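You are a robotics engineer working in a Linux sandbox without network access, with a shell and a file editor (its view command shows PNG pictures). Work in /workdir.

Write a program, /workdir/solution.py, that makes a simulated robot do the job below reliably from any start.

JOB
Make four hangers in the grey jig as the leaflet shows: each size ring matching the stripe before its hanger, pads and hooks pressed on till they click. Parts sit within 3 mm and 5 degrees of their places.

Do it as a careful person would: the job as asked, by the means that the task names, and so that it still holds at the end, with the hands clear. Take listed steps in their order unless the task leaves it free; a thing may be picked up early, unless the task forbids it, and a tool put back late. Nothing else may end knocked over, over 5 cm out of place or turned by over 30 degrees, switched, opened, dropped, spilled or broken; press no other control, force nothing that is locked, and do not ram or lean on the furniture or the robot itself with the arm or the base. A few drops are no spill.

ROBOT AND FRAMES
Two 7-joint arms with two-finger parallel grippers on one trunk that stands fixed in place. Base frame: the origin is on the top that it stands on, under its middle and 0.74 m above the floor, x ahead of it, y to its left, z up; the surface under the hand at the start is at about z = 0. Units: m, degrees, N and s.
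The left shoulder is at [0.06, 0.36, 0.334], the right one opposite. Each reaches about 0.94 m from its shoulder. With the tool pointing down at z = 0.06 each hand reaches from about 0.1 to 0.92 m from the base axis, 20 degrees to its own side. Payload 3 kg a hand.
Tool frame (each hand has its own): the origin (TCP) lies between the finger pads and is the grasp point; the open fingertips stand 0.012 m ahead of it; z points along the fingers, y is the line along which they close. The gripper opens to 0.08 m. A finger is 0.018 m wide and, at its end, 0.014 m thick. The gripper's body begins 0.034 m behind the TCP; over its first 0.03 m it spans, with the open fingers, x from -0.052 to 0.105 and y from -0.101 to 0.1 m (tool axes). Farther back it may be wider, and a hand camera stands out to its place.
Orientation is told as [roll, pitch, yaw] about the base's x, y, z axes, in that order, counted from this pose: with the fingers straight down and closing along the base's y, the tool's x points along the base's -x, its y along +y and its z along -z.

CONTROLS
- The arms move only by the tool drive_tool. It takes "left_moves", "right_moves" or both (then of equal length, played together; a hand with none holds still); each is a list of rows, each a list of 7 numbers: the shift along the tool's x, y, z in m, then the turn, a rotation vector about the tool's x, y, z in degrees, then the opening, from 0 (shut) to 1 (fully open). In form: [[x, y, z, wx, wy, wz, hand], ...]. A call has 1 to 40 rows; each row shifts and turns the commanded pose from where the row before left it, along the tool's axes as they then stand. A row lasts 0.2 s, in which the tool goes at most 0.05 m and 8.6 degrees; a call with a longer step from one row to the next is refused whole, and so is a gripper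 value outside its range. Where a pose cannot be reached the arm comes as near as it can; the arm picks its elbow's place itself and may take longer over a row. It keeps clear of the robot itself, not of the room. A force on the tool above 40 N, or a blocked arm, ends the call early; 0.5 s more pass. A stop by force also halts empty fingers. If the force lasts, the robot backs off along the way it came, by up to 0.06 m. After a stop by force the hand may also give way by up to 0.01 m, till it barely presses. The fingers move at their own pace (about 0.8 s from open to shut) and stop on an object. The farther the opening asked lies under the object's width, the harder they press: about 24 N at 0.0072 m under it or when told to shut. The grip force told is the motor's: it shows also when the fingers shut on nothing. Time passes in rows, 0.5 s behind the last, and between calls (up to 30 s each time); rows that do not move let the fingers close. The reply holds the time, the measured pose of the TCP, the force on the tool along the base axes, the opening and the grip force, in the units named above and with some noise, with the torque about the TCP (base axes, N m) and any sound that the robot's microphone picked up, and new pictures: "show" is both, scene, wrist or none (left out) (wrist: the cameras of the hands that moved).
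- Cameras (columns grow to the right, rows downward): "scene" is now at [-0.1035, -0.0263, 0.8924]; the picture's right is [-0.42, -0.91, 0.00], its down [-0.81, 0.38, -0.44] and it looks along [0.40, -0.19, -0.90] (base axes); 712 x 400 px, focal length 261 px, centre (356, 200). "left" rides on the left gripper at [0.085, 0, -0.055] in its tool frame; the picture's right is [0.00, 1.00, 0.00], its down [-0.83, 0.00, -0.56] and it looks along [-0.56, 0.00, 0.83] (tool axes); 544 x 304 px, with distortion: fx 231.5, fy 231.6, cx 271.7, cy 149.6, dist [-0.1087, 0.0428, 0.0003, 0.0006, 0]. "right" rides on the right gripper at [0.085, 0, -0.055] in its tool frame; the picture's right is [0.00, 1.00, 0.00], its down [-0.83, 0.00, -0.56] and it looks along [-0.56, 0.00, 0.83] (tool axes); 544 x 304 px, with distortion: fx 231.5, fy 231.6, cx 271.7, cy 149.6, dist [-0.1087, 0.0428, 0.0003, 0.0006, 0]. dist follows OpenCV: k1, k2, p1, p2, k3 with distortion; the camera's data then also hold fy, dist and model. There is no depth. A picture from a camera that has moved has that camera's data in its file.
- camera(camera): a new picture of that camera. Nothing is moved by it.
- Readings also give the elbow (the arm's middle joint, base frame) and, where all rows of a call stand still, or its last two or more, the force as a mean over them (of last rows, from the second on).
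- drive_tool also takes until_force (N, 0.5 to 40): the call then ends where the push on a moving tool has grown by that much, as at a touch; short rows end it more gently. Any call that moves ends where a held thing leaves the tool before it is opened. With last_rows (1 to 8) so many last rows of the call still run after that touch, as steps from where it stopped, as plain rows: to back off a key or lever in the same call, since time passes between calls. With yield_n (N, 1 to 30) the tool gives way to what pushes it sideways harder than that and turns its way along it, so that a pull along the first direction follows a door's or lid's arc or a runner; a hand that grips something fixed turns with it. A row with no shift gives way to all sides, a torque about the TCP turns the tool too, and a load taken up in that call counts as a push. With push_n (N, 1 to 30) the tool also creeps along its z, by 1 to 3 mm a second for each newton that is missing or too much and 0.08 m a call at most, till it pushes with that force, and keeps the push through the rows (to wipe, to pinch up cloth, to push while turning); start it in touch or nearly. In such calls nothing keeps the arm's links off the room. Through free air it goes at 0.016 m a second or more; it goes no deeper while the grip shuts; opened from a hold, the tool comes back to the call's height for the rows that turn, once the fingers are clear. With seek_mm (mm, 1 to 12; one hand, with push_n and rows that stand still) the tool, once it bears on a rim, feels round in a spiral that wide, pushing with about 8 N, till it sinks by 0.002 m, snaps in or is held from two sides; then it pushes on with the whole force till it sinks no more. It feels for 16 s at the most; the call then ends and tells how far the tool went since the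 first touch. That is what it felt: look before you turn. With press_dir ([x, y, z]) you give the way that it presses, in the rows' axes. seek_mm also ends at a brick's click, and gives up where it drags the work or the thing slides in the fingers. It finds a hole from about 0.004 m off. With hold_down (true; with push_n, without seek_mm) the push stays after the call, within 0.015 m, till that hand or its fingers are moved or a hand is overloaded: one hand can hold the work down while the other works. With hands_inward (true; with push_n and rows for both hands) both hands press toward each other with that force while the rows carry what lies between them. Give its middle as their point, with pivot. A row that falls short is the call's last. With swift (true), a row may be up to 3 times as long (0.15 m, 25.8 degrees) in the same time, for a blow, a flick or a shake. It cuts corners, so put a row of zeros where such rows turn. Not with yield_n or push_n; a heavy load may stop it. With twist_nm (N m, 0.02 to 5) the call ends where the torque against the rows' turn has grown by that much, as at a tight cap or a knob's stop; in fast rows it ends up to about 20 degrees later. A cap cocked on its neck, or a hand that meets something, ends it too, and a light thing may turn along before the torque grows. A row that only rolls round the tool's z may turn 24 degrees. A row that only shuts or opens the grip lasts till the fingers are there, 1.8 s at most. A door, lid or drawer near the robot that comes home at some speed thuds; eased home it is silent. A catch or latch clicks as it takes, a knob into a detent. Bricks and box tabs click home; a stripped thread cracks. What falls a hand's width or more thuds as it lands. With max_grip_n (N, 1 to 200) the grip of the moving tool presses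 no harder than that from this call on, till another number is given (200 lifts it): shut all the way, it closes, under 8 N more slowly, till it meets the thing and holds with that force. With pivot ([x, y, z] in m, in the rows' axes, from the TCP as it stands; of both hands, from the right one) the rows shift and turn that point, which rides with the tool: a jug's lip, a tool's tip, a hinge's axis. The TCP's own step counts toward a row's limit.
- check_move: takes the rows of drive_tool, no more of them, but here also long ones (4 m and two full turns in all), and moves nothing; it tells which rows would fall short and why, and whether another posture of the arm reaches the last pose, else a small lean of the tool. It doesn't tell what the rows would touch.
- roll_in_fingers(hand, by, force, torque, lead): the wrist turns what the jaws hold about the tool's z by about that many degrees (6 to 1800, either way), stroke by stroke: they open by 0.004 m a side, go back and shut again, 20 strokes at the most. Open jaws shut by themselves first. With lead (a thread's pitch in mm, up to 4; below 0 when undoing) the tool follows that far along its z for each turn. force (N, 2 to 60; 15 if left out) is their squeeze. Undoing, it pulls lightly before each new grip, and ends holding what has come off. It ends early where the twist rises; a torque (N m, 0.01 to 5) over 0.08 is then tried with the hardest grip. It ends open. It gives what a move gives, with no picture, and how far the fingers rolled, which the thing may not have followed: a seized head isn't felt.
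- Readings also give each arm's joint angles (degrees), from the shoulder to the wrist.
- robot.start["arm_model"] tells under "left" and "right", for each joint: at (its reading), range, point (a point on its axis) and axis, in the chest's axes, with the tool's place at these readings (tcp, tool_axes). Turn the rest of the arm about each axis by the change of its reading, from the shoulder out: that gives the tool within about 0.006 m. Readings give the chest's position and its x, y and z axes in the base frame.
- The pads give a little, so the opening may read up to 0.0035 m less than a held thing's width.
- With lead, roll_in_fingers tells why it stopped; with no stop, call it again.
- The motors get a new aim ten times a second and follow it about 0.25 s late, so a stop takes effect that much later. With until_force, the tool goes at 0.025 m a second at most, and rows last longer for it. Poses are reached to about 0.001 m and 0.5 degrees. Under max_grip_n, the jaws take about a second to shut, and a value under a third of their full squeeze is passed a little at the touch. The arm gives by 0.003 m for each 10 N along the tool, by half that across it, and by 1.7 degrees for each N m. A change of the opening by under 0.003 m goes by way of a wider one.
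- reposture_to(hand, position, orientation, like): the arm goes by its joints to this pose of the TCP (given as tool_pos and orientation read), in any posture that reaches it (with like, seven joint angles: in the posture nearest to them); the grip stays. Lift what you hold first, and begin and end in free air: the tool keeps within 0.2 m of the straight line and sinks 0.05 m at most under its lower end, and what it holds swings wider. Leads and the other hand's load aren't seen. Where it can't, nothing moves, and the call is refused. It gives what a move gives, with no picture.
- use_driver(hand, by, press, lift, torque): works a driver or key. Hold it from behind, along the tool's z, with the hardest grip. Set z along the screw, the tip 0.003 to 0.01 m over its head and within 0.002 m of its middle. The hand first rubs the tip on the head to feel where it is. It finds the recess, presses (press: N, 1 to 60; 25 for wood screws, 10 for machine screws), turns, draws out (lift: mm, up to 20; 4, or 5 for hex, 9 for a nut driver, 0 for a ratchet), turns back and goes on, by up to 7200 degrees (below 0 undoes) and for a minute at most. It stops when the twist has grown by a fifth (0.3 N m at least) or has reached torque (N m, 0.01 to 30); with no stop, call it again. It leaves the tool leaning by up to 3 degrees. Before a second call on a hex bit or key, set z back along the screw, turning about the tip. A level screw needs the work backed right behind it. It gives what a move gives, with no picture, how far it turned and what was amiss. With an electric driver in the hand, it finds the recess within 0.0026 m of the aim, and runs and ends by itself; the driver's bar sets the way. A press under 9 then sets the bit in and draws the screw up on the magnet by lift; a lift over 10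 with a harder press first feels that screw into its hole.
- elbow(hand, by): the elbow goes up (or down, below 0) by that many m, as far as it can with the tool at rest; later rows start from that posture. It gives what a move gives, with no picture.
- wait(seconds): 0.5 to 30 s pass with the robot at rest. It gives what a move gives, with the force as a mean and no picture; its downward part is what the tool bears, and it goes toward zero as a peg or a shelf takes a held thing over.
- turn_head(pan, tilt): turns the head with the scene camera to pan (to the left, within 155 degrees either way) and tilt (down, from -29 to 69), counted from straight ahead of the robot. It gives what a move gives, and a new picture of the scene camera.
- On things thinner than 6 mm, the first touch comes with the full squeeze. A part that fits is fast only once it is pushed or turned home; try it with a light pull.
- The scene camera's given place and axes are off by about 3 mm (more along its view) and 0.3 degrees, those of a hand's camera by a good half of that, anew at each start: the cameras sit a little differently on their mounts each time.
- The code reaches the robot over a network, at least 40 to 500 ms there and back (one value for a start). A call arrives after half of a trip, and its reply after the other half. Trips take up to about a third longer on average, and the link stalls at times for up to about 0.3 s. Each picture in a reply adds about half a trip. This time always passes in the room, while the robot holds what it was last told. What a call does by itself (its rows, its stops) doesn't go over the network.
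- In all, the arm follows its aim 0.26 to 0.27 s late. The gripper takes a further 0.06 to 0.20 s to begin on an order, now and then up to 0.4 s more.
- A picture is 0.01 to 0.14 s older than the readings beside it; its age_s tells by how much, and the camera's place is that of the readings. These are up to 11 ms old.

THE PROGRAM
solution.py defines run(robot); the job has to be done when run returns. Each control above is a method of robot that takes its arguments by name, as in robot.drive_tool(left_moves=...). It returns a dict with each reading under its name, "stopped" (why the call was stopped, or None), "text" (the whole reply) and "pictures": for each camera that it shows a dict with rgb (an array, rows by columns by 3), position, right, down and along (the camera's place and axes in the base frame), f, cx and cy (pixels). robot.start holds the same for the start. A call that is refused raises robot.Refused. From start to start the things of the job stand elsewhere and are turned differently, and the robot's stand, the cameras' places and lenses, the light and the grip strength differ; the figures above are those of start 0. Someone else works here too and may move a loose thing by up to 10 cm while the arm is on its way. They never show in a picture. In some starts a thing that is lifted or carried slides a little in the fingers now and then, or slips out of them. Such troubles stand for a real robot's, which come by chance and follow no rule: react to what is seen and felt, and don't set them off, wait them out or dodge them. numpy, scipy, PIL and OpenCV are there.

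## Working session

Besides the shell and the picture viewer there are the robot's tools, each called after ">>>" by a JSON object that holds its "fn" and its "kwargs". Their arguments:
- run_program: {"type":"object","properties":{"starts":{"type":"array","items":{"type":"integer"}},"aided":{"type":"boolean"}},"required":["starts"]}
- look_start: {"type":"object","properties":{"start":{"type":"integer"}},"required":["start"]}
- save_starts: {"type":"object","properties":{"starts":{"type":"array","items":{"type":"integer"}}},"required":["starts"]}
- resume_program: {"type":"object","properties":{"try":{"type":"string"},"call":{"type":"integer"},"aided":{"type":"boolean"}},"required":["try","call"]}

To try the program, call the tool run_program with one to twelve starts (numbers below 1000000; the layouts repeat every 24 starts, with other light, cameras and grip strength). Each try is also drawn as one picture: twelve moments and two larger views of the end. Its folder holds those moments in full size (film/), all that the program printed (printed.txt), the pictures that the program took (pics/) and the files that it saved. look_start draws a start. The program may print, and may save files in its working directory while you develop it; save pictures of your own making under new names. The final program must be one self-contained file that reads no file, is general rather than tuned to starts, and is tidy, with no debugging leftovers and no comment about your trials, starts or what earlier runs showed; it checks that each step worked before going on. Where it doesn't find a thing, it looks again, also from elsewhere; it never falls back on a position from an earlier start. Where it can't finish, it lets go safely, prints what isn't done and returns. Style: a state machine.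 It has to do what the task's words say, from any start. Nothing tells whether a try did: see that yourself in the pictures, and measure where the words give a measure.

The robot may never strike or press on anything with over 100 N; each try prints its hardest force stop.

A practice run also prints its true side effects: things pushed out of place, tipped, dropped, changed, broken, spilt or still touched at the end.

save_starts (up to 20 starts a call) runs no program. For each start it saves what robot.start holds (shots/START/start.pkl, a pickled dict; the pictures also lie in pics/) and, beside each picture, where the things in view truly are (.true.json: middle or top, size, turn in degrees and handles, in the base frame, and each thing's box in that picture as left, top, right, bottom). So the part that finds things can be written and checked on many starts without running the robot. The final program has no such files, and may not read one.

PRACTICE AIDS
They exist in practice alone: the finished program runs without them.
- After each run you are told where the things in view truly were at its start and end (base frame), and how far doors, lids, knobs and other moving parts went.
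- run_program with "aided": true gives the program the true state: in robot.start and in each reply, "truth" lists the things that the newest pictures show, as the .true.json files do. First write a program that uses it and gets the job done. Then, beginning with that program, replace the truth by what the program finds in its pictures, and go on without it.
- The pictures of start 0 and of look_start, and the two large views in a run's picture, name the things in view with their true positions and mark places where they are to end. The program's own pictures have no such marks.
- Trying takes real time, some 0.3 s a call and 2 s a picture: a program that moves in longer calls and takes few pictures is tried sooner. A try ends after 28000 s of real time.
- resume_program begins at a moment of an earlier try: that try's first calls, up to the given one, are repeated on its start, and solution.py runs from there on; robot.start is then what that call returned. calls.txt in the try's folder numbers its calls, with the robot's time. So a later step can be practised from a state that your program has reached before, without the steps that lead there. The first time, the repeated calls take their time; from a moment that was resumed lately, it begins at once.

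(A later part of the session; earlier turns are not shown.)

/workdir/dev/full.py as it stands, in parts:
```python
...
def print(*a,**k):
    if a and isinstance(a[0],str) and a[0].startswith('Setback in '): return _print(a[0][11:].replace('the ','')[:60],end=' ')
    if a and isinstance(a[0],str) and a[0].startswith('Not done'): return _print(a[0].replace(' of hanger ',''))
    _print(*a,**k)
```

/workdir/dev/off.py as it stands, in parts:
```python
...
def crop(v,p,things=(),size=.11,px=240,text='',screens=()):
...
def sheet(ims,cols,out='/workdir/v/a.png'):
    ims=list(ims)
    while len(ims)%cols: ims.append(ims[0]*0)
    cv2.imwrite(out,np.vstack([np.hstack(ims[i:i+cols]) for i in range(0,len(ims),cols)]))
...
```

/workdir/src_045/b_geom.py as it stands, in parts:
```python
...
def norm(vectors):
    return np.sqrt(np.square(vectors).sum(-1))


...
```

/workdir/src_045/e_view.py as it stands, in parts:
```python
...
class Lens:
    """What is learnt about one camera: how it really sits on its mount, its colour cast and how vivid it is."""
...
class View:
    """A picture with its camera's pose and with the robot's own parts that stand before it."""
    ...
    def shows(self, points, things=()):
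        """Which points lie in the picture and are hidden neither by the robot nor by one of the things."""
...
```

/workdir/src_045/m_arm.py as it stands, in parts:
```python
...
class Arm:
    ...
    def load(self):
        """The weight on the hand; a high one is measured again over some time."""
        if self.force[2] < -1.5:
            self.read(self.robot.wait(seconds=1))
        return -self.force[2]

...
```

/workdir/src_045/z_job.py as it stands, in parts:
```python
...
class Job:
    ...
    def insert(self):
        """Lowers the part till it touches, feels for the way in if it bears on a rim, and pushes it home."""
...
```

>>> {"fn": "run_program", "kwargs": {"starts": [289,290,291,292,293,298,300,305,308,309,310,311], "aided": false}}

```text
start 289: the program ran to its end; ended at 1779 s after 992 calls; force stops 0; side effects: none; picture: runs/045_start289/film.png
truly, at the start (base frame, m): white hanger body middle [0.302, 0.445, 0.051], turned -90.0 degrees; white hanger body middle [0.346, 0.445, 0.051], turned -90.0 degrees; white hanger body middle [0.39, 0.445, 0.051], turned -90.0 degrees; green size ring middle [0.152, 0.143, 0.006], turned 102.0 degrees; white hanger body middle [0.434, 0.445, 0.051], turned -90.0 degrees; blue size ring middle [0.296, 0.604, 0.006], turned 8.0 degrees; grey shoulder pad middle [0.357, -0.172, 0.017], turned 29.0 degrees; grey shoulder pad middle [0.453, -0.253, 0.014], turned 12.0 degrees; black swivel hook middle [0.333, -0.352, 0.035], turned -165.0 degrees; grey shoulder pad middle [0.316, -0.091, 0.017], turned -17.0 degrees; grey shoulder pad middle [0.189, -0.125, 0.009], turned 71.0 degrees; black swivel hook middle [0.305, -0.256, 0.043], turned -112.0 degrees; grey shoulder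 pad middle [0.17, -0.047, 0.009], turned -124.0 degrees; grey shoulder pad middle [0.455, -0.039, 0.011], turned -101.0 degrees; black swivel hook middle [0.381, -0.252, 0.043], turned 85.0 degrees; grey shoulder pad middle [0.438, -0.129, 0.017], turned -40.0 degrees
truly, at the end (base frame, m): white hanger body middle [0.25, 0.14, 0.055], turned -90.0 degrees; yellow size ring middle [0.25, 0.141, 0.08], turned -167.0 degrees; white hanger body middle [0.306, 0.14, 0.055], turned -90.0 degrees; red size ring middle [0.307, 0.139, 0.08], turned -127.0 degrees; white hanger body middle [0.363, 0.14, 0.055], turned -90.0 degrees; green size ring middle [0.363, 0.139, 0.08], turned 103.0 degrees; white hanger body middle [0.419, 0.14, 0.055], turned -90.0 degrees; blue size ring middle [0.419, 0.14, 0.08], turned 11.0 degrees; grey shoulder pad middle [0.307, 0.04, 0.039], turned -91.0 degrees; grey shoulder pad middle [0.251, 0.04, 0.039], turned 90.0 degrees; black swivel hook middle [0.419, 0.14, 0.121], turned -90.0 degrees; grey shoulder pad middle [0.419, 0.04, 0.039], turned -90.0 degrees; grey shoulder pad middle [0.419, 0.24, 0.039], turned 90.0 degrees; black swivel hook middle [0.306, 0.14, 0.121], turned -90.0 degrees; grey shoulder pad middle [0.363, 0.04, 0.039], turned 90.0 degrees; grey shoulder pad middle [0.25, 0.24, 0.039], turned -90.0 degrees
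Setback in carry: stopped (left hand): the held thing left the tool; the commanded pose is now the measured one
Setback in inspect: no pad is to be seen where it was
Setback in carry: stopped (left hand): the held thing left the tool; the commanded pose is now the measured one
Setback in inspect: no pad is to be seen where it was
Setback in inspect: no pad is to be seen where it was
Setback in pick: the left arm cannot reach down
Setback in carry: the hook slipped out of the fingers
All four hangers are made.

start 290: the program ran to its end; ended at 1749 s after 906 calls; force stops 0; side effects: none; picture: runs/045_start290/film.png
truly, at the start (base frame, m): white hanger body middle [0.302, 0.145, 0.051], turned -90.0 degrees; yellow size ring middle [0.292, 0.305, 0.006], turned 55.0 degrees; white hanger body middle [0.346, 0.145, 0.051], turned -90.0 degrees; red size ring middle [0.481, 0.183, 0.006], turned -140.0 degrees; white hanger body middle [0.39, 0.145, 0.051], turned -90.0 degrees; green size ring middle [0.163, 0.054, 0.006], turned 26.0 degrees; white hanger body middle [0.434, 0.145, 0.051], turned -90.0 degrees; blue size ring middle [0.241, 0.227, 0.014], turned -81.0 degrees; black swivel hook middle [0.381, -0.331, 0.043], turned -147.0 degrees; grey shoulder pad middle [0.137, -0.198, 0.009], turned -41.0 degrees; grey shoulder pad middle [0.37, -0.43, 0.017], turned 130.0 degrees; grey shoulder pad middle [0.47, -0.568, 0.009], turned 94.0 degrees; grey shoulder pad middle [0.444, -0.416, 0.016], turned 50.0 degrees; black swivel hook middle [0.274, -0.672, 0.035], turned 31.0 degrees; grey shoulder pad middle [0.382, -0.66, 0.009], turned -169.0 degrees; black swivel hook middle [0.276, -0.375, 0.043], turned -72.0 degrees
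truly, at the end (base frame, m): white hanger body middle [0.251, -0.159, 0.055], turned -90.0 degrees; yellow size ring middle [0.251, -0.159, 0.08], turned 70.0 degrees; white hanger body middle [0.307, -0.159, 0.055], turned -90.0 degrees; red size ring middle [0.307, -0.159, 0.08], turned -51.0 degrees; white hanger body middle [0.364, -0.159, 0.055], turned -90.0 degrees; green size ring middle [0.364, -0.158, 0.08], turned 5.0 degrees; white hanger body middle [0.419, -0.159, 0.055], turned -90.0 degrees; blue size ring middle [0.419, -0.159, 0.08], turned -71.0 degrees; grey shoulder pad middle [0.363, -0.059, 0.039], turned -90.0 degrees; grey shoulder pad middle [0.251, -0.259, 0.039], turned -91.0 degrees; black swivel hook middle [0.307, -0.159, 0.121], turned -90.0 degrees; grey shoulder pad middle [0.419, -0.259, 0.039], turned -90.0 degrees; grey shoulder pad middle [0.364, -0.259, 0.039], turned 90.0 degrees; black swivel hook middle [0.251, -0.159, 0.121], turned -91.0 degrees; grey shoulder pad middle [0.251, -0.059, 0.039], turned -90.0 degrees; grey shoulder pad middle [0.307, -0.259, 0.039], turned 90.0 degrees
Setback in pick: the left hand met something
Setback in pick: the right hand met something
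Setback in inspect: no hook is to be seen where it was
All four hangers are made.

start 291: the program ran to its end; ended at 1424 s after 727 calls; force stops 0; side effects: none; picture: runs/045_start291/film.png
truly, at the start (base frame, m): white hanger body middle [0.302, 0.145, 0.051], turned -90.0 degrees; yellow size ring middle [0.468, 0.157, 0.014], turned -86.0 degrees; white hanger body middle [0.346, 0.145, 0.051], turned -90.0 degrees; white hanger body middle [0.39, 0.145, 0.051], turned -90.0 degrees; white hanger body middle [0.434, 0.145, 0.051], turned -90.0 degrees; blue size ring middle [0.144, 0.146, 0.006], turned -22.0 degrees; grey shoulder pad middle [0.303, -0.534, 0.017], turned -179.0 degrees; grey shoulder pad middle [0.143, -0.21, 0.009], turned 139.0 degrees; black swivel hook middle [0.277, -0.645, 0.006], turned 160.0 degrees; grey shoulder pad middle [0.332, -0.374, 0.017], turned 63.0 degrees; black swivel hook middle [0.484, -0.575, 0.035], turned 89.0 degrees; grey shoulder pad middle [0.447, -0.439, 0.015], turned 130.0 degrees; black swivel hook middle [0.33, -0.487, 0.043], turned 92.0 degrees; grey shoulder pad middle [0.263, -0.481, 0.017], turned -159.0 degrees; black swivel hook middle [0.434, -0.569, 0.043], turned 44.0 degrees; hanger leaflet middle [0.585, -0.16, 0.133], turned -90.0 degrees
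truly, at the end (base frame, m): white hanger body middle [0.251, -0.16, 0.055], turned -90.0 degrees; yellow size ring middle [0.251, -0.16, 0.08], turned -85.0 degrees; white hanger body middle [0.307, -0.159, 0.055], turned -90.0 degrees; red size ring middle [0.308, -0.159, 0.08], turned -64.0 degrees; white hanger body middle [0.363, -0.16, 0.055], turned -90.0 degrees; green size ring middle [0.362, -0.16, 0.08], turned 151.0 degrees; white hanger body middle [0.42, -0.159, 0.055], turned -90.0 degrees; blue size ring middle [0.419, -0.16, 0.08], turned -50.0 degrees; grey shoulder pad middle [0.419, -0.059, 0.039], turned 90.0 degrees; grey shoulder pad middle [0.42, -0.259, 0.039], turned 90.0 degrees; black swivel hook middle [0.42, -0.159, 0.121], turned -89.0 degrees; grey shoulder pad middle [0.307, -0.059, 0.039], turned 90.0 degrees; grey shoulder pad middle [0.363, -0.26, 0.039], turned 89.0 degrees; black swivel hook middle [0.251, -0.16, 0.121], turned -90.0 degrees; grey shoulder pad middle [0.251, -0.26, 0.039], turned -90.0 degrees; grey shoulder pad middle [0.251, -0.06, 0.039], turned 90.0 degrees
All four hangers are made.

start 292: the program ran to its end; ended at 1408 s after 811 calls; force stops 0; side effects: none; picture: runs/045_start292/film.png
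truly, at the start (base frame, m): white hanger body middle [0.302, 0.145, 0.051], turned -90.0 degrees; yellow size ring middle [0.174, -0.003, 0.006], turned 31.0 degrees; white hanger body middle [0.346, 0.145, 0.051], turned -90.0 degrees; red size ring middle [0.094, 0.115, 0.006], turned -38.0 degrees; white hanger body middle [0.39, 0.145, 0.051], turned -90.0 degrees; green size ring middle [0.21, 0.19, 0.01], turned -16.0 degrees; white hanger body middle [0.434, 0.145, 0.051], turned -90.0 degrees; blue size ring middle [0.135, 0.164, 0.006], turned -26.0 degrees; grey shoulder pad middle [0.182, -0.238, 0.009], turned -46.0 degrees; grey shoulder pad middle [0.448, -0.57, 0.012], turned -103.0 degrees; black swivel hook middle [0.356, -0.449, 0.043], turned 114.0 degrees; grey shoulder pad middle [0.371, -0.604, 0.017], turned 135.0 degrees; grey shoulder pad middle [0.29, -0.51, 0.017], turned -123.0 degrees; grey shoulder pad middle [0.42, -0.443, 0.017], turned -16.0 degrees; grey shoulder pad middle [0.327, -0.677, 0.009], turned 13.0 degrees; black swivel hook middle [0.438, -0.335, 0.043], turned -108.0 degrees
truly, at the end (base frame, m): white hanger body middle [0.251, -0.16, 0.055], turned 90.0 degrees; yellow size ring middle [0.252, -0.16, 0.08], turned 4.0 degrees; white hanger body middle [0.307, -0.16, 0.055], turned -90.0 degrees; red size ring middle [0.307, -0.16, 0.08], turned -64.0 degrees; white hanger body middle [0.363, -0.159, 0.055], turned -90.0 degrees; green size ring middle [0.364, -0.159, 0.08], turned -20.0 degrees; white hanger body middle [0.419, -0.16, 0.055], turned -90.0 degrees; blue size ring middle [0.42, -0.16, 0.08], turned -4.0 degrees; grey shoulder pad middle [0.419, -0.06, 0.039], turned -89.0 degrees; grey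 shoulder pad middle [0.307, -0.26, 0.039], turned -91.0 degrees; black swivel hook middle [0.251, -0.16, 0.121], turned -90.0 degrees; grey shoulder pad middle [0.252, -0.26, 0.039], turned 90.0 degrees; grey shoulder pad middle [0.363, -0.059, 0.039], turned 90.0 degrees; black swivel hook middle [0.419, -0.16, 0.121], turned -90.0 degrees; grey shoulder pad middle [0.363, -0.259, 0.039], turned -90.0 degrees; grey shoulder pad middle [0.419, -0.26, 0.039], turned 90.0 degrees
Setback in carry: the pad slipped out of the fingers
Setback in inspect: no pad is to be seen where it was
All four hangers are made.

start 293: the program ran to its end; ended at 1386 s after 703 calls; force stops 0; side effects: none; picture: runs/045_start293/film.png
truly, at the start (base frame, m): white hanger body middle [0.302, 0.345, 0.051], turned -90.0 degrees; yellow size ring middle [0.487, 0.355, 0.01], turned -90.0 degrees; white hanger body middle [0.346, 0.345, 0.051], turned -90.0 degrees; white hanger body middle [0.39, 0.345, 0.051], turned -90.0 degrees; green size ring middle [0.181, -0.028, 0.006], turned -37.0 degrees; white hanger body middle [0.434, 0.345, 0.051], turned -90.0 degrees; blue size ring middle [0.243, 0.243, 0.014], turned 93.0 degrees; grey shoulder pad middle [0.359, -0.193, 0.017], turned 66.0 degrees; grey shoulder pad middle [0.281, -0.475, 0.009], turned 37.0 degrees; black swivel hook middle [0.083, -0.04, 0.035], turned 130.0 degrees; grey shoulder pad middle [0.25, -0.338, 0.017], turned -3.0 degrees; grey shoulder pad middle [0.15, -0.164, 0.009], turned 52.0 degrees; black swivel hook middle [0.467, -0.233, 0.035], turned -28.0 degrees; grey shoulder pad middle [0.35, -0.323, 0.017], turned -10.0 degrees; black swivel hook middle [0.425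, -0.476, 0.035], turned -53.0 degrees; grey shoulder pad middle [0.338, -0.384, 0.017], turned -110.0 degrees
truly, at the end (base frame, m): white hanger body middle [0.249, 0.038, 0.055], turned 91.0 degrees; yellow size ring middle [0.25, 0.038, 0.08], turned -73.0 degrees; white hanger body middle [0.305, 0.038, 0.055], turned -89.0 degrees; red size ring middle [0.304, 0.037, 0.08], turned -96.0 degrees; white hanger body middle [0.361, 0.039, 0.055], turned -89.0 degrees; green size ring middle [0.362, 0.039, 0.08], turned -40.0 degrees; white hanger body middle [0.417, 0.04, 0.055], turned -89.0 degrees; blue size ring middle [0.416, 0.04, 0.08], turned 105.0 degrees; grey shoulder pad middle [0.303, 0.138, 0.039], turned 91.0 degrees; grey shoulder pad middle [0.418, -0.06, 0.039], turned 91.0 degrees; black swivel hook middle [0.249, 0.038, 0.121], turned -89.0 degrees; grey shoulder pad middle [0.362, -0.061, 0.039], turned -89.0 degrees; grey shoulder pad middle [0.415, 0.14, 0.039], turned 91.0 degrees; black swivel hook middle [0.361, 0.039, 0.121], turned -89.0 degrees; grey shoulder pad middle [0.251, -0.062, 0.039], turned 91.0 degrees; grey shoulder pad middle [0.306, -0.062, 0.039], turned -89.0 degrees
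Setback in pick: the right arm cannot reach down
All four hangers are made.

start 298: the program ran to its end; ended at 1411 s after 784 calls; force stops 0; side effects: none; picture: runs/045_start298/film.png
truly, at the start (base frame, m): white hanger body middle [0.302, 0.245, 0.051], turned -90.0 degrees; yellow size ring middle [0.181, 0.243, 0.006], turned -141.0 degrees; white hanger body middle [0.346, 0.245, 0.051], turned -90.0 degrees; red size ring middle [0.476, 0.192, 0.012], turned 115.0 degrees; white hanger body middle [0.39, 0.245, 0.051], turned -90.0 degrees; green size ring middle [0.148, 0.095, 0.006], turned 156.0 degrees; white hanger body middle [0.434, 0.245, 0.051], turned -90.0 degrees; blue size ring middle [0.192, 0.3, 0.006], turned -126.0 degrees; grey shoulder pad middle [0.452, -0.415, 0.014], turned 33.0 degrees; grey shoulder pad middle [0.376, -0.5, 0.017], turned 35.0 degrees; grey shoulder pad middle [0.464, -0.485, 0.009], turned -24.0 degrees; grey shoulder pad middle [0.256, -0.269, 0.017], turned 118.0 degrees; black swivel hook middle [0.282, -0.55, 0.035], turned 7.0 degrees; grey shoulder pad middle [0.159, -0.245, 0.009], turned -90.0 degrees; grey shoulder pad middle [0.175, -0.312, 0.009], turned -40.0 degrees; black swivel hook middle [0.361, -0.396, 0.043], turned -172.0 degrees
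truly, at the end (base frame, m): white hanger body middle [0.251, -0.06, 0.055], turned -90.0 degrees; yellow size ring middle [0.25, -0.06, 0.08], turned -105.0 degrees; white hanger body middle [0.307, -0.06, 0.055], turned -90.0 degrees; red size ring middle [0.308, -0.06, 0.08], turned -15.0 degrees; white hanger body middle [0.363, -0.06, 0.055], turned -90.0 degrees; green size ring middle [0.362, -0.06, 0.08], turned 147.0 degrees; white hanger body middle [0.419, -0.06, 0.055], turned -90.0 degrees; blue size ring middle [0.419, -0.06, 0.08], turned -101.0 degrees; grey shoulder pad middle [0.307, -0.16, 0.039], turned 90.0 degrees; grey shoulder pad middle [0.307, 0.04, 0.039], turned -91.0 degrees; black swivel hook middle [0.251, -0.06, 0.121], turned -90.0 degrees; grey shoulder pad middle [0.251, -0.16, 0.039], turned 90.0 degrees; grey shoulder pad middle [0.363, -0.16, 0.039], turned 90.0 degrees; black swivel hook middle [0.307, -0.06, 0.121], turned -90.0 degrees; grey shoulder pad middle [0.419, -0.16, 0.039], turned -90.0 degrees; grey shoulder pad middle [0.419, 0.04, 0.039], turned 90.0 degrees
All four hangers are made.

start 300: the program ran to its end; ended at 1152 s after 640 calls; force stops 0; side effects: none; picture: runs/045_start300/film.png
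truly, at the start (base frame, m): white hanger body middle [0.302, 0.345, 0.051], turned -90.0 degrees; yellow size ring middle [0.144, 0.206, 0.006], turned 24.0 degrees; white hanger body middle [0.346, 0.345, 0.051], turned -90.0 degrees; white hanger body middle [0.39, 0.345, 0.051], turned -90.0 degrees; green size ring middle [0.156, 0.068, 0.006], turned -93.0 degrees; white hanger body middle [0.434, 0.345, 0.051], turned -90.0 degrees; blue size ring middle [0.196, 0.32, 0.006], turned 19.0 degrees; grey shoulder pad middle [0.252, -0.215, 0.017], turned 94.0 degrees; grey shoulder pad middle [0.241, -0.164, 0.017], turned -180.0 degrees; black swivel hook middle [0.443, -0.47, 0.035], turned -35.0 degrees; grey shoulder pad middle [0.371, -0.22, 0.017], turned -1.0 degrees; grey shoulder pad middle [0.169, -0.167, 0.009], turned -32.0 degrees; grey shoulder pad middle [0.166, -0.291, 0.009], turned 166.0 degrees; grey shoulder pad middle [0.311, -0.478, 0.009], turned -17.0 degrees; black swivel hook middle [0.434, -0.306, 0.043], turned -110.0 degrees; grey shoulder pad middle [0.143, -0.093, 0.009], turned 58.0 degrees
truly, at the end (base frame, m): white hanger body middle [0.25, 0.039, 0.055], turned -90.0 degrees; yellow size ring middle [0.25, 0.039, 0.08], turned 24.0 degrees; white hanger body middle [0.306, 0.039, 0.055], turned -90.0 degrees; red size ring middle [0.306, 0.039, 0.08], turned 159.0 degrees; white hanger body middle [0.362, 0.039, 0.055], turned -90.0 degrees; green size ring middle [0.362, 0.039, 0.08], turned -89.0 degrees; white hanger body middle [0.418, 0.04, 0.055], turned -90.0 degrees; blue size ring middle [0.418, 0.04, 0.08], turned 31.0 degrees; grey shoulder pad middle [0.307, -0.061, 0.039], turned 90.0 degrees; grey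 shoulder pad middle [0.362, 0.139, 0.039], turned -90.0 degrees; black swivel hook middle [0.25, 0.039, 0.121], turned -89.0 degrees; grey shoulder pad middle [0.249, 0.139, 0.039], turned -90.0 degrees; grey shoulder pad middle [0.418, -0.06, 0.039], turned -89.0 degrees; black swivel hook middle [0.306, 0.039, 0.121], turned -89.0 degrees; grey shoulder pad middle [0.417, 0.14, 0.039], turned -90.0 degrees; grey shoulder pad middle [0.306, 0.139, 0.039], turned 90.0 degrees
Setback in insert: the body slid in the fingers
Setback in lift: stopped in row 1 (left hand): the held thing left the tool; the commanded pose is now the measured one
All four hangers are made.

start 305: the program ran to its end; ended at 1145 s after 664 calls; force stops 0; side effects: none; picture: runs/045_start305/film.png
truly, at the start (base frame, m): white hanger body middle [0.302, 0.445, 0.051], turned -90.0 degrees; yellow size ring middle [0.104, 0.196, 0.006], turned -102.0 degrees; white hanger body middle [0.346, 0.445, 0.051], turned -90.0 degrees; white hanger body middle [0.39, 0.445, 0.051], turned -90.0 degrees; green size ring middle [0.194, 0.273, 0.006], turned 80.0 degrees; white hanger body middle [0.434, 0.445, 0.051], turned -90.0 degrees; grey shoulder pad middle [0.054, -0.213, 0.009], turned 50.0 degrees; grey shoulder pad middle [0.159, 0.128, 0.009], turned -147.0 degrees; black swivel hook middle [0.167, -0.161, 0.035], turned -110.0 degrees; grey shoulder pad middle [0.256, -0.169, 0.017], turned -21.0 degrees; grey shoulder pad middle [0.318, -0.165, 0.017], turned 164.0 degrees; black swivel hook middle [0.433, -0.142, 0.043], turned -91.0 degrees; grey shoulder pad middle [0.377, -0.173, 0.017], turned -129.0 degrees; grey shoulder pad middle [0.294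, -0.392, 0.009], turned 135.0 degrees; black swivel hook middle [0.419, -0.395, 0.035], turned 137.0 degrees; grey shoulder pad middle [0.364, -0.041, 0.017], turned -78.0 degrees
truly, at the end (base frame, m): white hanger body middle [0.251, 0.14, 0.055], turned 90.0 degrees; yellow size ring middle [0.251, 0.14, 0.08], turned -95.0 degrees; white hanger body middle [0.307, 0.14, 0.055], turned -90.0 degrees; red size ring middle [0.307, 0.14, 0.08], turned 178.0 degrees; white hanger body middle [0.363, 0.141, 0.055], turned -90.0 degrees; green size ring middle [0.364, 0.141, 0.08], turned 87.0 degrees; white hanger body middle [0.419, 0.141, 0.055], turned -90.0 degrees; blue size ring middle [0.419, 0.141, 0.08], turned -130.0 degrees; grey shoulder pad middle [0.307, 0.04, 0.039], turned -90.0 degrees; grey shoulder pad middle [0.363, 0.041, 0.039], turned -90.0 degrees; black swivel hook middle [0.419, 0.141, 0.121], turned -90.0 degrees; grey shoulder pad middle [0.419, 0.041, 0.039], turned -90.0 degrees; grey shoulder pad middle [0.419, 0.241, 0.039], turned -90.0 degrees; black swivel hook middle [0.251, 0.14, 0.121], turned -89.0 degrees; grey shoulder pad middle [0.363, 0.241, 0.039], turned -90.0 degrees; grey shoulder pad middle [0.251, 0.04, 0.039], turned 90.0 degrees
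Setback in carry: the pad slid in the fingers
All four hangers are made.

start 308: the program ran to its end; ended at 1989 s after 996 calls; force stops 0; side effects: none; picture: runs/045_start308/film.png
truly, at the start (base frame, m): white hanger body middle [0.302, 0.445, 0.051], turned -90.0 degrees; yellow size ring middle [0.483, 0.439, 0.006], turned -103.0 degrees; white hanger body middle [0.346, 0.445, 0.051], turned -90.0 degrees; red size ring middle [0.173, 0.317, 0.006], turned 171.0 degrees; white hanger body middle [0.39, 0.445, 0.051], turned -90.0 degrees; green size ring middle [0.119, 0.081, 0.006], turned 122.0 degrees; white hanger body middle [0.434, 0.445, 0.051], turned -90.0 degrees; grey shoulder pad middle [0.268, -0.145, 0.017], turned 60.0 degrees; grey shoulder pad middle [0.313, -0.291, 0.017], turned 152.0 degrees; black swivel hook middle [0.467, 0.13, 0.035], turned 89.0 degrees; grey shoulder pad middle [0.17, -0.212, 0.009], turned -147.0 degrees; grey shoulder pad middle [0.479, -0.278, 0.009], turned 91.0 degrees; black swivel hook middle [0.472, -0.162, 0.035], turned 59.0 degrees; grey shoulder pad middle [0.186, -0.074, 0.009], turned 9.0 degrees; grey shoulder pad middle [0.311, -0.033, 0.017], turned 4.0 degrees; black swivel hook middle [0.162, -0.151, 0.035], turned 156.0 degrees
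truly, at the end (base frame, m): white hanger body middle [0.251, 0.14, 0.055], turned 90.0 degrees; yellow size ring middle [0.25, 0.139, 0.08], turned -86.0 degrees; white hanger body middle [0.307, 0.14, 0.055], turned -90.0 degrees; white hanger body middle [0.363, 0.14, 0.055], turned -90.0 degrees; white hanger body middle [0.419, 0.14, 0.055], turned -90.0 degrees; grey shoulder pad middle [0.307, 0.04, 0.039], turned -90.0 degrees; grey shoulder pad middle [0.419, 0.24, 0.039], turned 90.0 degrees; grey shoulder pad middle [0.251, 0.24, 0.039], turned -90.0 degrees; grey shoulder pad middle [0.307, 0.24, 0.039], turned 90.0 degrees; black swivel hook middle [0.307, 0.14, 0.121], turned -90.0 degrees; grey shoulder pad middle [0.251, 0.04, 0.039], turned 90.0 degrees; grey shoulder pad middle [0.419, 0.04, 0.039], turned 90.0 degrees; black swivel hook middle [0.363, 0.14, 0.121], turned -91.0 degrees; grey shoulder pad middle [0.363, 0.04, 0.039], turned -90.0 degrees; grey shoulder pad middle [0.363, 0.24, 0.039], turned 90.0 degrees; black swivel hook middle [0.419, 0.14, 0.121], turned -90.0 degrees
Setback in carry: the body slipped out of the fingers
Setback in pick: the pad is not where it was
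Setback in inspect: no pad is to be seen where it was
Setback in pick: the fingers did not close on the hook as planned
Setback in inspect: no hook is to be seen where it was
Setback in plan: there is no way to take the hook
Setback in plan: there is no way to take the hook
Setback in plan: there is no way to take the hook
Setback in plan: there is no way to take the hook
Setback in plan: there is no way to take the hook
Setback in plan: there is no way to take the hook
Setback in plan: there is no way to take the hook
Setback in plan: there is no way to take the hook
Not done: hook of hanger 4

start 309: the program ran to its end; ended at 1421 s after 744 calls; force stops 0; side effects: none; picture: runs/045_start309/film.png
truly, at the start (base frame, m): white hanger body middle [0.302, 0.445, 0.051], turned -90.0 degrees; white hanger body middle [0.346, 0.445, 0.051], turned -90.0 degrees; white hanger body middle [0.39, 0.445, 0.051], turned -90.0 degrees; green size ring middle [0.476, 0.517, 0.011], turned 84.0 degrees; white hanger body middle [0.434, 0.445, 0.051], turned -90.0 degrees; grey shoulder pad middle [0.231, -0.247, 0.017], turned -137.0 degrees; grey shoulder pad middle [0.397, -0.094, 0.017], turned -93.0 degrees; black swivel hook middle [0.476, -0.316, 0.035], turned 27.0 degrees; grey shoulder pad middle [0.191, -0.34, 0.009], turned -131.0 degrees; grey shoulder pad middle [0.409, -0.152, 0.017], turned -149.0 degrees; black swivel hook middle [0.162, -0.133, 0.035], turned -65.0 degrees; grey shoulder pad middle [0.355, -0.338, 0.009], turned -167.0 degrees; grey shoulder pad middle [0.457, -0.045, 0.012], turned 134.0 degrees; black swivel hook middle [0.267, -0.362, 0.035], turned -96.0 degrees; grey shoulder pad middle [0.268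, -0.13, 0.017], turned -158.0 degrees; grey shoulder pad middle [0.348, -0.13, 0.017], turned 75.0 degrees
truly, at the end (base frame, m): white hanger body middle [0.251, 0.14, 0.055], turned -90.0 degrees; yellow size ring middle [0.251, 0.14, 0.08], turned 151.0 degrees; white hanger body middle [0.306, 0.14, 0.055], turned 90.0 degrees; red size ring middle [0.307, 0.14, 0.08], turned -90.0 degrees; white hanger body middle [0.362, 0.14, 0.055], turned -90.0 degrees; green size ring middle [0.362, 0.14, 0.08], turned -80.0 degrees; white hanger body middle [0.418, 0.141, 0.055], turned -90.0 degrees; blue size ring middle [0.418, 0.14, 0.08], turned -71.0 degrees; grey shoulder pad middle [0.306, 0.04, 0.039], turned -90.0 degrees; grey shoulder pad middle [0.362, 0.04, 0.039], turned -90.0 degrees; black swivel hook middle [0.251, 0.14, 0.121], turned -90.0 degrees; grey shoulder pad middle [0.251, 0.24, 0.039], turned -90.0 degrees; grey shoulder pad middle [0.307, 0.24, 0.039], turned -90.0 degrees; black swivel hook middle [0.418, 0.141, 0.121], turned -90.0 degrees; grey shoulder pad middle [0.418, 0.241, 0.039], turned -90.0 degrees; grey shoulder pad middle [0.251, 0.04, 0.039], turned 90.0 degrees
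Setback in carry: the left arm cannot reach down
Setback in pick: the left arm cannot reach down
All four hangers are made.

start 310: the program ran to its end; ended at 1559 s after 829 calls; force stops 0; side effects: none; picture: runs/045_start310/film.png
truly, at the start (base frame, m): white hanger body middle [0.302, 0.345, 0.051], turned -90.0 degrees; white hanger body middle [0.346, 0.345, 0.051], turned -90.0 degrees; white hanger body middle [0.39, 0.345, 0.051], turned -90.0 degrees; green size ring middle [0.191, 0.263, 0.006], turned -122.0 degrees; white hanger body middle [0.434, 0.345, 0.051], turned -90.0 degrees; blue size ring middle [0.363, 0.544, 0.006], turned 53.0 degrees; grey shoulder pad middle [0.322, -0.198, 0.017], turned -72.0 degrees; grey shoulder pad middle [0.465, -0.204, 0.009], turned -149.0 degrees; black swivel hook middle [0.484, -0.289, 0.035], turned 78.0 degrees; grey shoulder pad middle [0.342, -0.482, 0.009], turned 75.0 degrees; grey shoulder pad middle [0.348, -0.37, 0.017], turned 38.0 degrees; black swivel hook middle [0.181, -0.325, 0.006], turned -92.0 degrees; grey shoulder pad middle [0.168, -0.155, 0.009], turned 21.0 degrees; grey shoulder pad middle [0.362, -0.298, 0.017], turned -159.0 degrees; black swivel hook middle [0.172, -0.298, 0.035], turned -165.0 degrees; grey shoulder pad middle [0.059, -0.238, 0.009], turned 51.0 degrees
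truly, at the end (base frame, m): white hanger body middle [0.249, 0.04, 0.055], turned -89.0 degrees; yellow size ring middle [0.249, 0.04, 0.08], turned 113.0 degrees; white hanger body middle [0.306, 0.04, 0.055], turned -90.0 degrees; red size ring middle [0.306, 0.04, 0.08], turned 71.0 degrees; white hanger body middle [0.361, 0.041, 0.055], turned -89.0 degrees; green size ring middle [0.361, 0.041, 0.08], turned -73.0 degrees; white hanger body middle [0.417, 0.042, 0.055], turned -90.0 degrees; blue size ring middle [0.418, 0.042, 0.08], turned 43.0 degrees; grey shoulder pad middle [0.307, -0.06, 0.039], turned -90.0 degrees; grey shoulder pad middle [0.248, 0.14, 0.039], turned -90.0 degrees; black swivel hook middle [0.249, 0.04, 0.121], turned -89.0 degrees; grey shoulder pad middle [0.417, 0.142, 0.039], turned 90.0 degrees; grey shoulder pad middle [0.362, -0.059, 0.039], turned 90.0 degrees; black swivel hook middle [0.361, 0.041, 0.121], turned -89.0 degrees; grey shoulder pad middle [0.305, 0.14, 0.039], turned 92.0 degrees; grey shoulder pad middle [0.36, 0.141, 0.039], turned -89.0 degrees
Setback in insert: the pad of hanger 1 did not go home
All four hangers are made.

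start 311: the program ran to its end; ended at 1480 s after 736 calls; force stops 0; side effects: none; picture: runs/045_start311/film.png
truly, at the start (base frame, m): white hanger body middle [0.302, 0.245, 0.051], turned -90.0 degrees; white hanger body middle [0.346, 0.245, 0.051], turned -90.0 degrees; red size ring middle [0.109, 0.195, 0.006], turned -147.0 degrees; white hanger body middle [0.39, 0.245, 0.051], turned -90.0 degrees; green size ring middle [0.367, 0.435, 0.006], turned 39.0 degrees; white hanger body middle [0.434, 0.245, 0.051], turned -90.0 degrees; blue size ring middle [0.086, 0.252, 0.006], turned 80.0 degrees; grey shoulder pad middle [0.453, -0.404, 0.014], turned 165.0 degrees; grey shoulder pad middle [0.312, -0.388, 0.017], turned -152.0 degrees; black swivel hook middle [0.091, -0.051, 0.035], turned 133.0 degrees; grey shoulder pad middle [0.4, -0.567, 0.009], turned 1.0 degrees; grey shoulder pad middle [0.303, -0.564, 0.009], turned -32.0 degrees; black swivel hook middle [0.455, -0.288, 0.035], turned -4.0 degrees; grey shoulder pad middle [0.467, -0.539, 0.009], turned 135.0 degrees; grey shoulder pad middle [0.358, -0.5, 0.017], turned -81.0 degrees; black swivel hook middle [0.222, -0.321, 0.043], turned 80.0 degrees
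truly, at the end (base frame, m): white hanger body middle [0.251, -0.06, 0.055], turned 90.0 degrees; yellow size ring middle [0.25, -0.06, 0.08], turned -97.0 degrees; white hanger body middle [0.307, -0.06, 0.055], turned -90.0 degrees; red size ring middle [0.307, -0.06, 0.08], turned -99.0 degrees; white hanger body middle [0.363, -0.059, 0.055], turned -90.0 degrees; green size ring middle [0.363, -0.059, 0.08], turned 37.0 degrees; white hanger body middle [0.419, -0.06, 0.055], turned -90.0 degrees; blue size ring middle [0.419, -0.06, 0.08], turned 89.0 degrees; grey shoulder pad middle [0.251, -0.16, 0.039], turned 90.0 degrees; grey shoulder pad middle [0.307, 0.04, 0.039], turned -91.0 degrees; black swivel hook middle [0.419, -0.06, 0.121], turned -90.0 degrees; grey shoulder pad middle [0.251, 0.04, 0.039], turned -90.0 degrees; grey shoulder pad middle [0.363, -0.159, 0.039], turned -90.0 degrees; black swivel hook middle [0.307, -0.06, 0.121], turned -90.0 degrees; grey shoulder pad middle [0.307, -0.16, 0.039], turned -90.0 degrees; grey shoulder pad middle [0.419, -0.16, 0.039], turned -90.0 degrees
Setback in insert: the ring of hanger 4 did not go home
All four hangers are made.
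```

```bash
cd /workdir/dev; export OMP_NUM_THREADS=1 OPENBLAS_NUM_THREADS=1; cat verify.py; python verify.py 045; ls ../runs/045_start308; ls ../runs/045_start308/pics | tail -60 | tr '\n' ' '
```

```text
"""measures all 20 parts in the last three pictures of each run"""
from off import *
import json
def load(f,L):
    d=json.load(open(f[:-4]+'.json')); d['rgb']=cv2.imread(f)[:,:,::-1].copy(); v=View(d,L[f.split('_')[-1][:-4]])
    v.blockers.append(hand_at(v.told@inverse(CAMERA_MOUNT),.08 if len(L)==2 else .03,False)); return v
ims=[]
for r in [r for p in sys.argv[1:] for r in (runs(p) if 'start' not in p else [p])]:
    F=sorted((f for f in glob.glob(f'/workdir/runs/{r}/pics/*.png') if 'scene' not in f and '/000_' not in f),key=lambda f:int(os.path.basename(f).split('_')[0]))
    L={'left':Lens(),'right':Lens()}; V=[load(f,L) for f in F[:18]]
    jig,colours=find_jig([v for v in V if v.eye[2]<.24]); jig=calibrate(jig,V); L['end']=1
    V=[load(f,L) for f in F[-3:]]
    seats=leaflet_seats(jig,colours); P=[Thing(s.kind,SHAPES[s.kind],s.frame,colour=s.colour*(s.kind=='ring')) for s in seats]
    st=Thing('stripes',STRIPES,jig); fit(st,V,P,creases=False,**ON_THE_LEVEL)
    for p in P: p.frame=st.frame@inverse(jig)@p.frame
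    out={}
    for s,p in zip(seats,P):
        q=replace(p); scr=[k for k in P if k is not p]; fit(q,V,scr,reaches=(3,2,1.5,1),shift_mm=3,turn_deg=3)
        ang=q.tilt if p.kind=='ring' else np.degrees(norm(spin_of(inverse(p.frame)@q.frame)))
        sup=edge_support(q,V,scr,creases=True)
        if p.kind=='ring':
            c=max(HUES,key=lambda c:sum(np.nansum(looks(v,'ring',c)[0][v.outline([p])>0]) for v in V))
            if c!=p.colour: print('  WRONG COLOUR',s.label,c)
        if p.kind=='hook':
            W=[v for v in V if faces(v.eye,p)]; c=[certainty(replace(q,frame=q.frame@pose(axes=turn(Z,y))),W,scr) for y in(0,180)]
            if c[0]-c[1]<.02: print('  HOOK DIRECTION?',s.label,len(W),np.round(c,2))
        out.setdefault(p.kind,[]).append((norm(q.middle-p.middle)*1e3,ang,-sup))
    print(r,' '.join(f'{k}: {m[0]:.1f}mm {m[1]:.1f}deg s{-m[2]:.2f} |' for k in out for m in [np.max(out[k],0)]))
    v=max(V,key=lambda v:abs((v.eye-jig[:3,3])[0])); ims.append(crop(v,jig[:3,3]+.07*Z,size=.34,px=330,text=r))
sheet(ims,min(4,len(ims)))
045_start289 body: 0.8mm 0.3deg s0.69 | pad: 1.3mm 2.4deg s0.58 | ring: 1.3mm 0.6deg s0.53 | hook: 1.0mm 1.3deg s0.64 |
045_start290 body: 2.2mm 1.3deg s0.63 | pad: 1.8mm 1.9deg s0.61 | ring: 1.5mm 1.0deg s0.56 | hook: 1.2mm 1.9deg s0.67 |
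045_start291 body: 1.3mm 0.6deg s0.71 | pad: 1.5mm 1.9deg s0.58 | ring: 1.4mm 0.5deg s0.50 | hook: 1.5mm 1.4deg s0.62 |
045_start292 body: 1.9mm 1.2deg s0.64 | pad: 2.1mm 2.4deg s0.61 | ring: 1.2mm 1.0deg s0.56 | hook: 1.2mm 1.3deg s0.64 |
045_start293 body: 1.7mm 1.3deg s0.55 | pad: 1.8mm 2.6deg s0.52 | ring: 1.6mm 0.6deg s0.39 | hook: 1.4mm 1.7deg s0.54 |
045_start298 body: 1.0mm 1.2deg s0.52 | pad: 1.7mm 2.3deg s0.57 | ring: 1.2mm 1.5deg s0.46 | hook: 1.4mm 1.9deg s0.63 |
045_start300 body: 1.6mm 1.0deg s0.68 | pad: 1.9mm 3.0deg s0.55 | ring: 1.7mm 1.3deg s0.46 | hook: 1.2mm 1.6deg s0.57 |
045_start305 body: 1.3mm 0.6deg s0.69 | pad: 1.7mm 2.2deg s0.58 | ring: 1.2mm 0.8deg s0.47 | hook: 1.0mm 0.9deg s0.66 |
  WRONG COLOUR ring of hanger 1 yellow
  WRONG COLOUR ring of hanger 2 yellow
  WRONG COLOUR ring of hanger 3 yellow
  HOOK DIRECTION? hook of hanger 1 2 [0. 0.]
  HOOK DIRECTION? hook of hanger 2 1 [0. 0.]
  HOOK DIRECTION? hook of hanger 3 0 [0. 0.]
  HOOK DIRECTION? hook of hanger 4 1 [0. 0.]
045_start308 body: 0.7mm 0.4deg s0.00 | pad: 0.7mm 0.8deg s0.00 | ring: 0.0mm 0.0deg s0.00 | hook: 0.0mm 0.0deg s0.00 |
045_start309 body: 0.9mm 0.5deg s0.68 | pad: 1.5mm 2.0deg s0.57 | ring: 1.1mm 0.8deg s0.38 | hook: 1.2mm 1.0deg s0.57 |
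045_start310 body: 1.0mm 0.6deg s0.58 | pad: 1.6mm 2.5deg s0.61 | ring: 1.3mm 1.1deg s0.44 | hook: 0.9mm 0.8deg s0.64 |
  HOOK DIRECTION? hook of hanger 1 2 [0.14 0.17]
045_start311 body: 1.0mm 0.9deg s0.59 | pad: 2.3mm 2.0deg s0.45 | ring: 1.5mm 0.6deg s0.35 | hook: 0.6mm 1.0deg s0.23 |
calls.txt
film
film.png
pics
printed.txt
solution.py
930_left.json 930_left.png 933_left.json 933_left.png 936_left.json 936_left.png 939_left.json 939_left.png 942_left.json 942_left.png 944_left.json 944_left.png 946_left.json 946_left.png 948_left.json 948_left.png 950_left.json 950_left.png 952_left.json 952_left.png 954_left.json 954_left.png 956_left.json 956_left.png 958_left.json 958_left.png 963_right.json 963_right.png 965_right.json 965_right.png 967_right.json 967_right.png 969_right.json 969_right.png 971_right.json 971_right.png 973_right.json 973_right.png 975_right.json 975_right.png 977_right.json 977_right.png 979_right.json 979_right.png 983_left.json 983_left.png 985_left.json 985_left.png 987_left.json 987_left.png 989_left.json 989_left.png 991_left.json 991_left.png 993_left.json 993_left.png 996_left.json 996_left.png 998_left.json 998_left.png 
```

View /workdir/runs/045_start308/film.png

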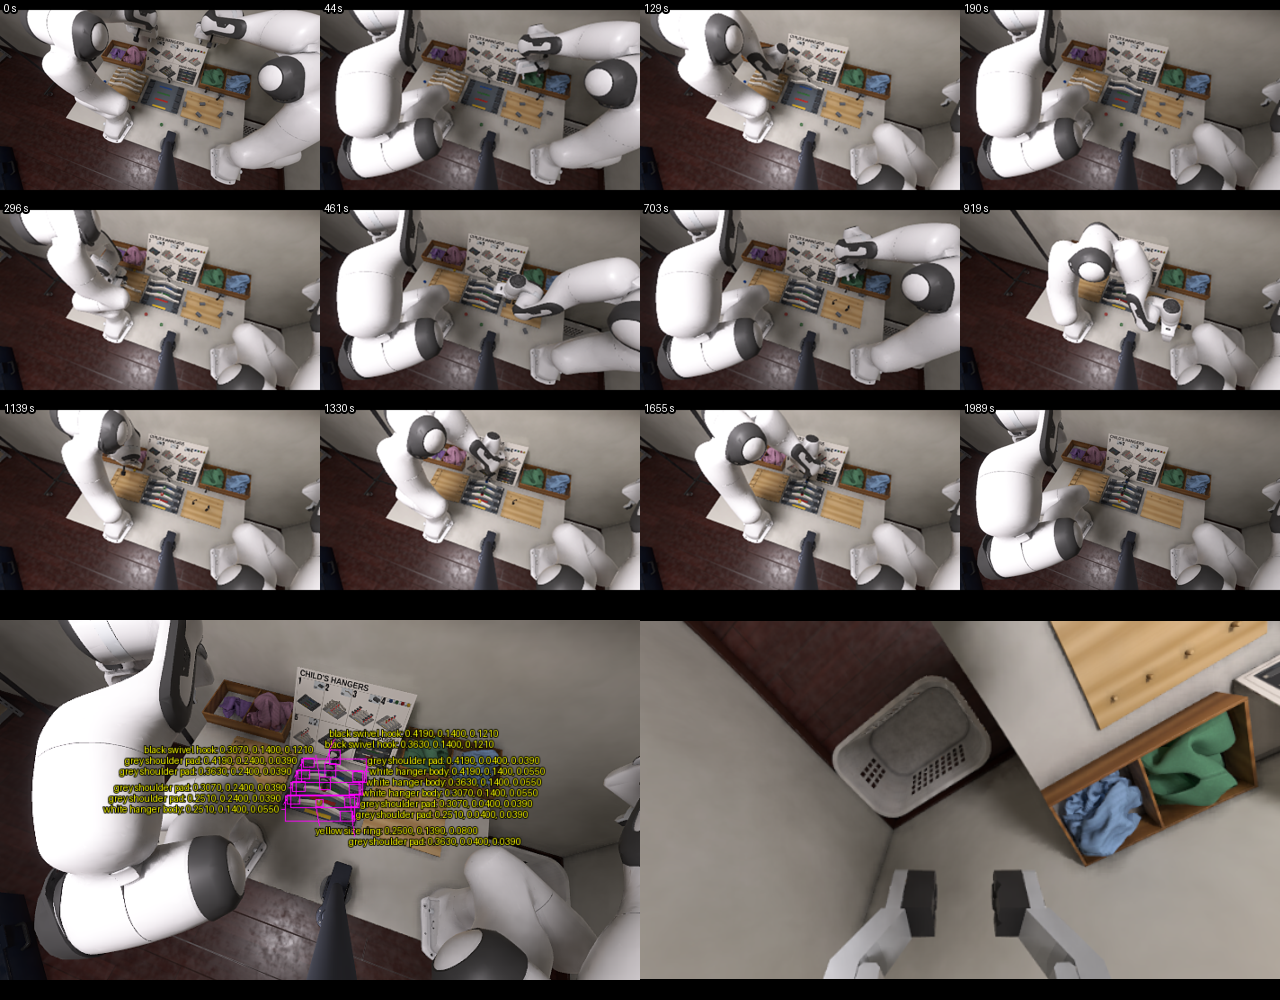

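View /workdir/v/a.png

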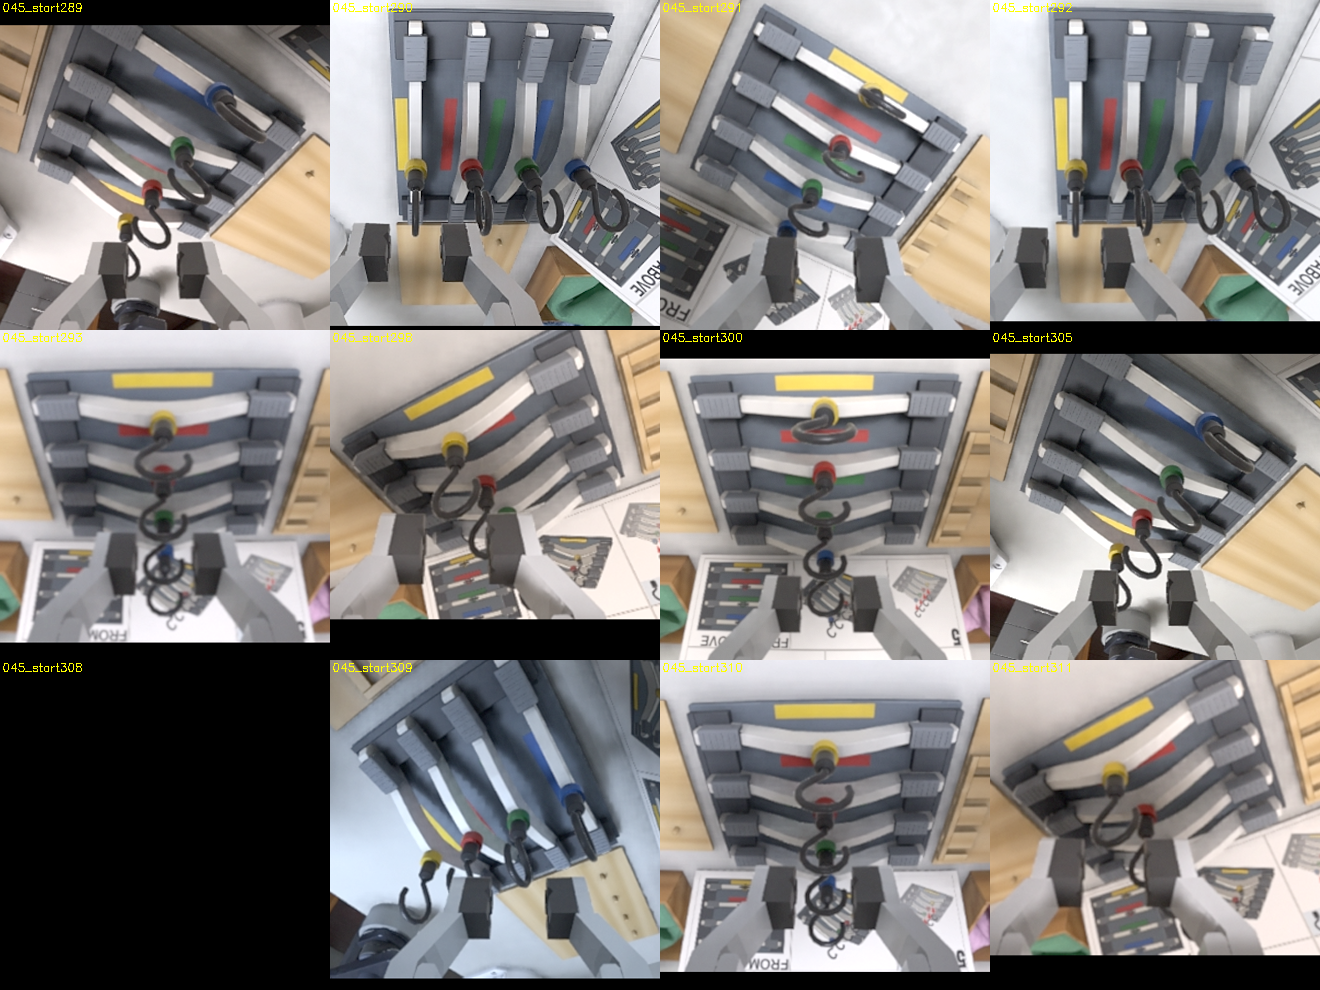

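```bash
cd /workdir/dev; export OMP_NUM_THREADS=1 OPENBLAS_NUM_THREADS=1; cat > /tmp/t.py <<'EOF'
import sys; sys.path.insert(0,'/workdir/dev')
from off import *
import json
r='045_start308'
F=sorted((f for f in glob.glob(f'/workdir/runs/{r}/pics/*.png') if 'scene' not in f and '/000_' not in f),key=lambda f:int(os.path.basename(f).split('_')[0]))
p=np.array([.475,.13,.02]); ims=[]
for f in F:
    d=json.load(open(f[:-4]+'.json')); d['rgb']=cv2.imread(f)[:,:,::-1].copy(); v=View(d,Lens())
    if v.shows(p[None]).all() and norm(v.eye-p)<.3:
        ims.append(crop(v,p,size=.2,px=200,text=os.path.basename(f)[:-4]))
print(len(ims)); sheet(ims,8,'/workdir/v/b.png')
EOF
python /tmp/t.py
```

```text
68
```

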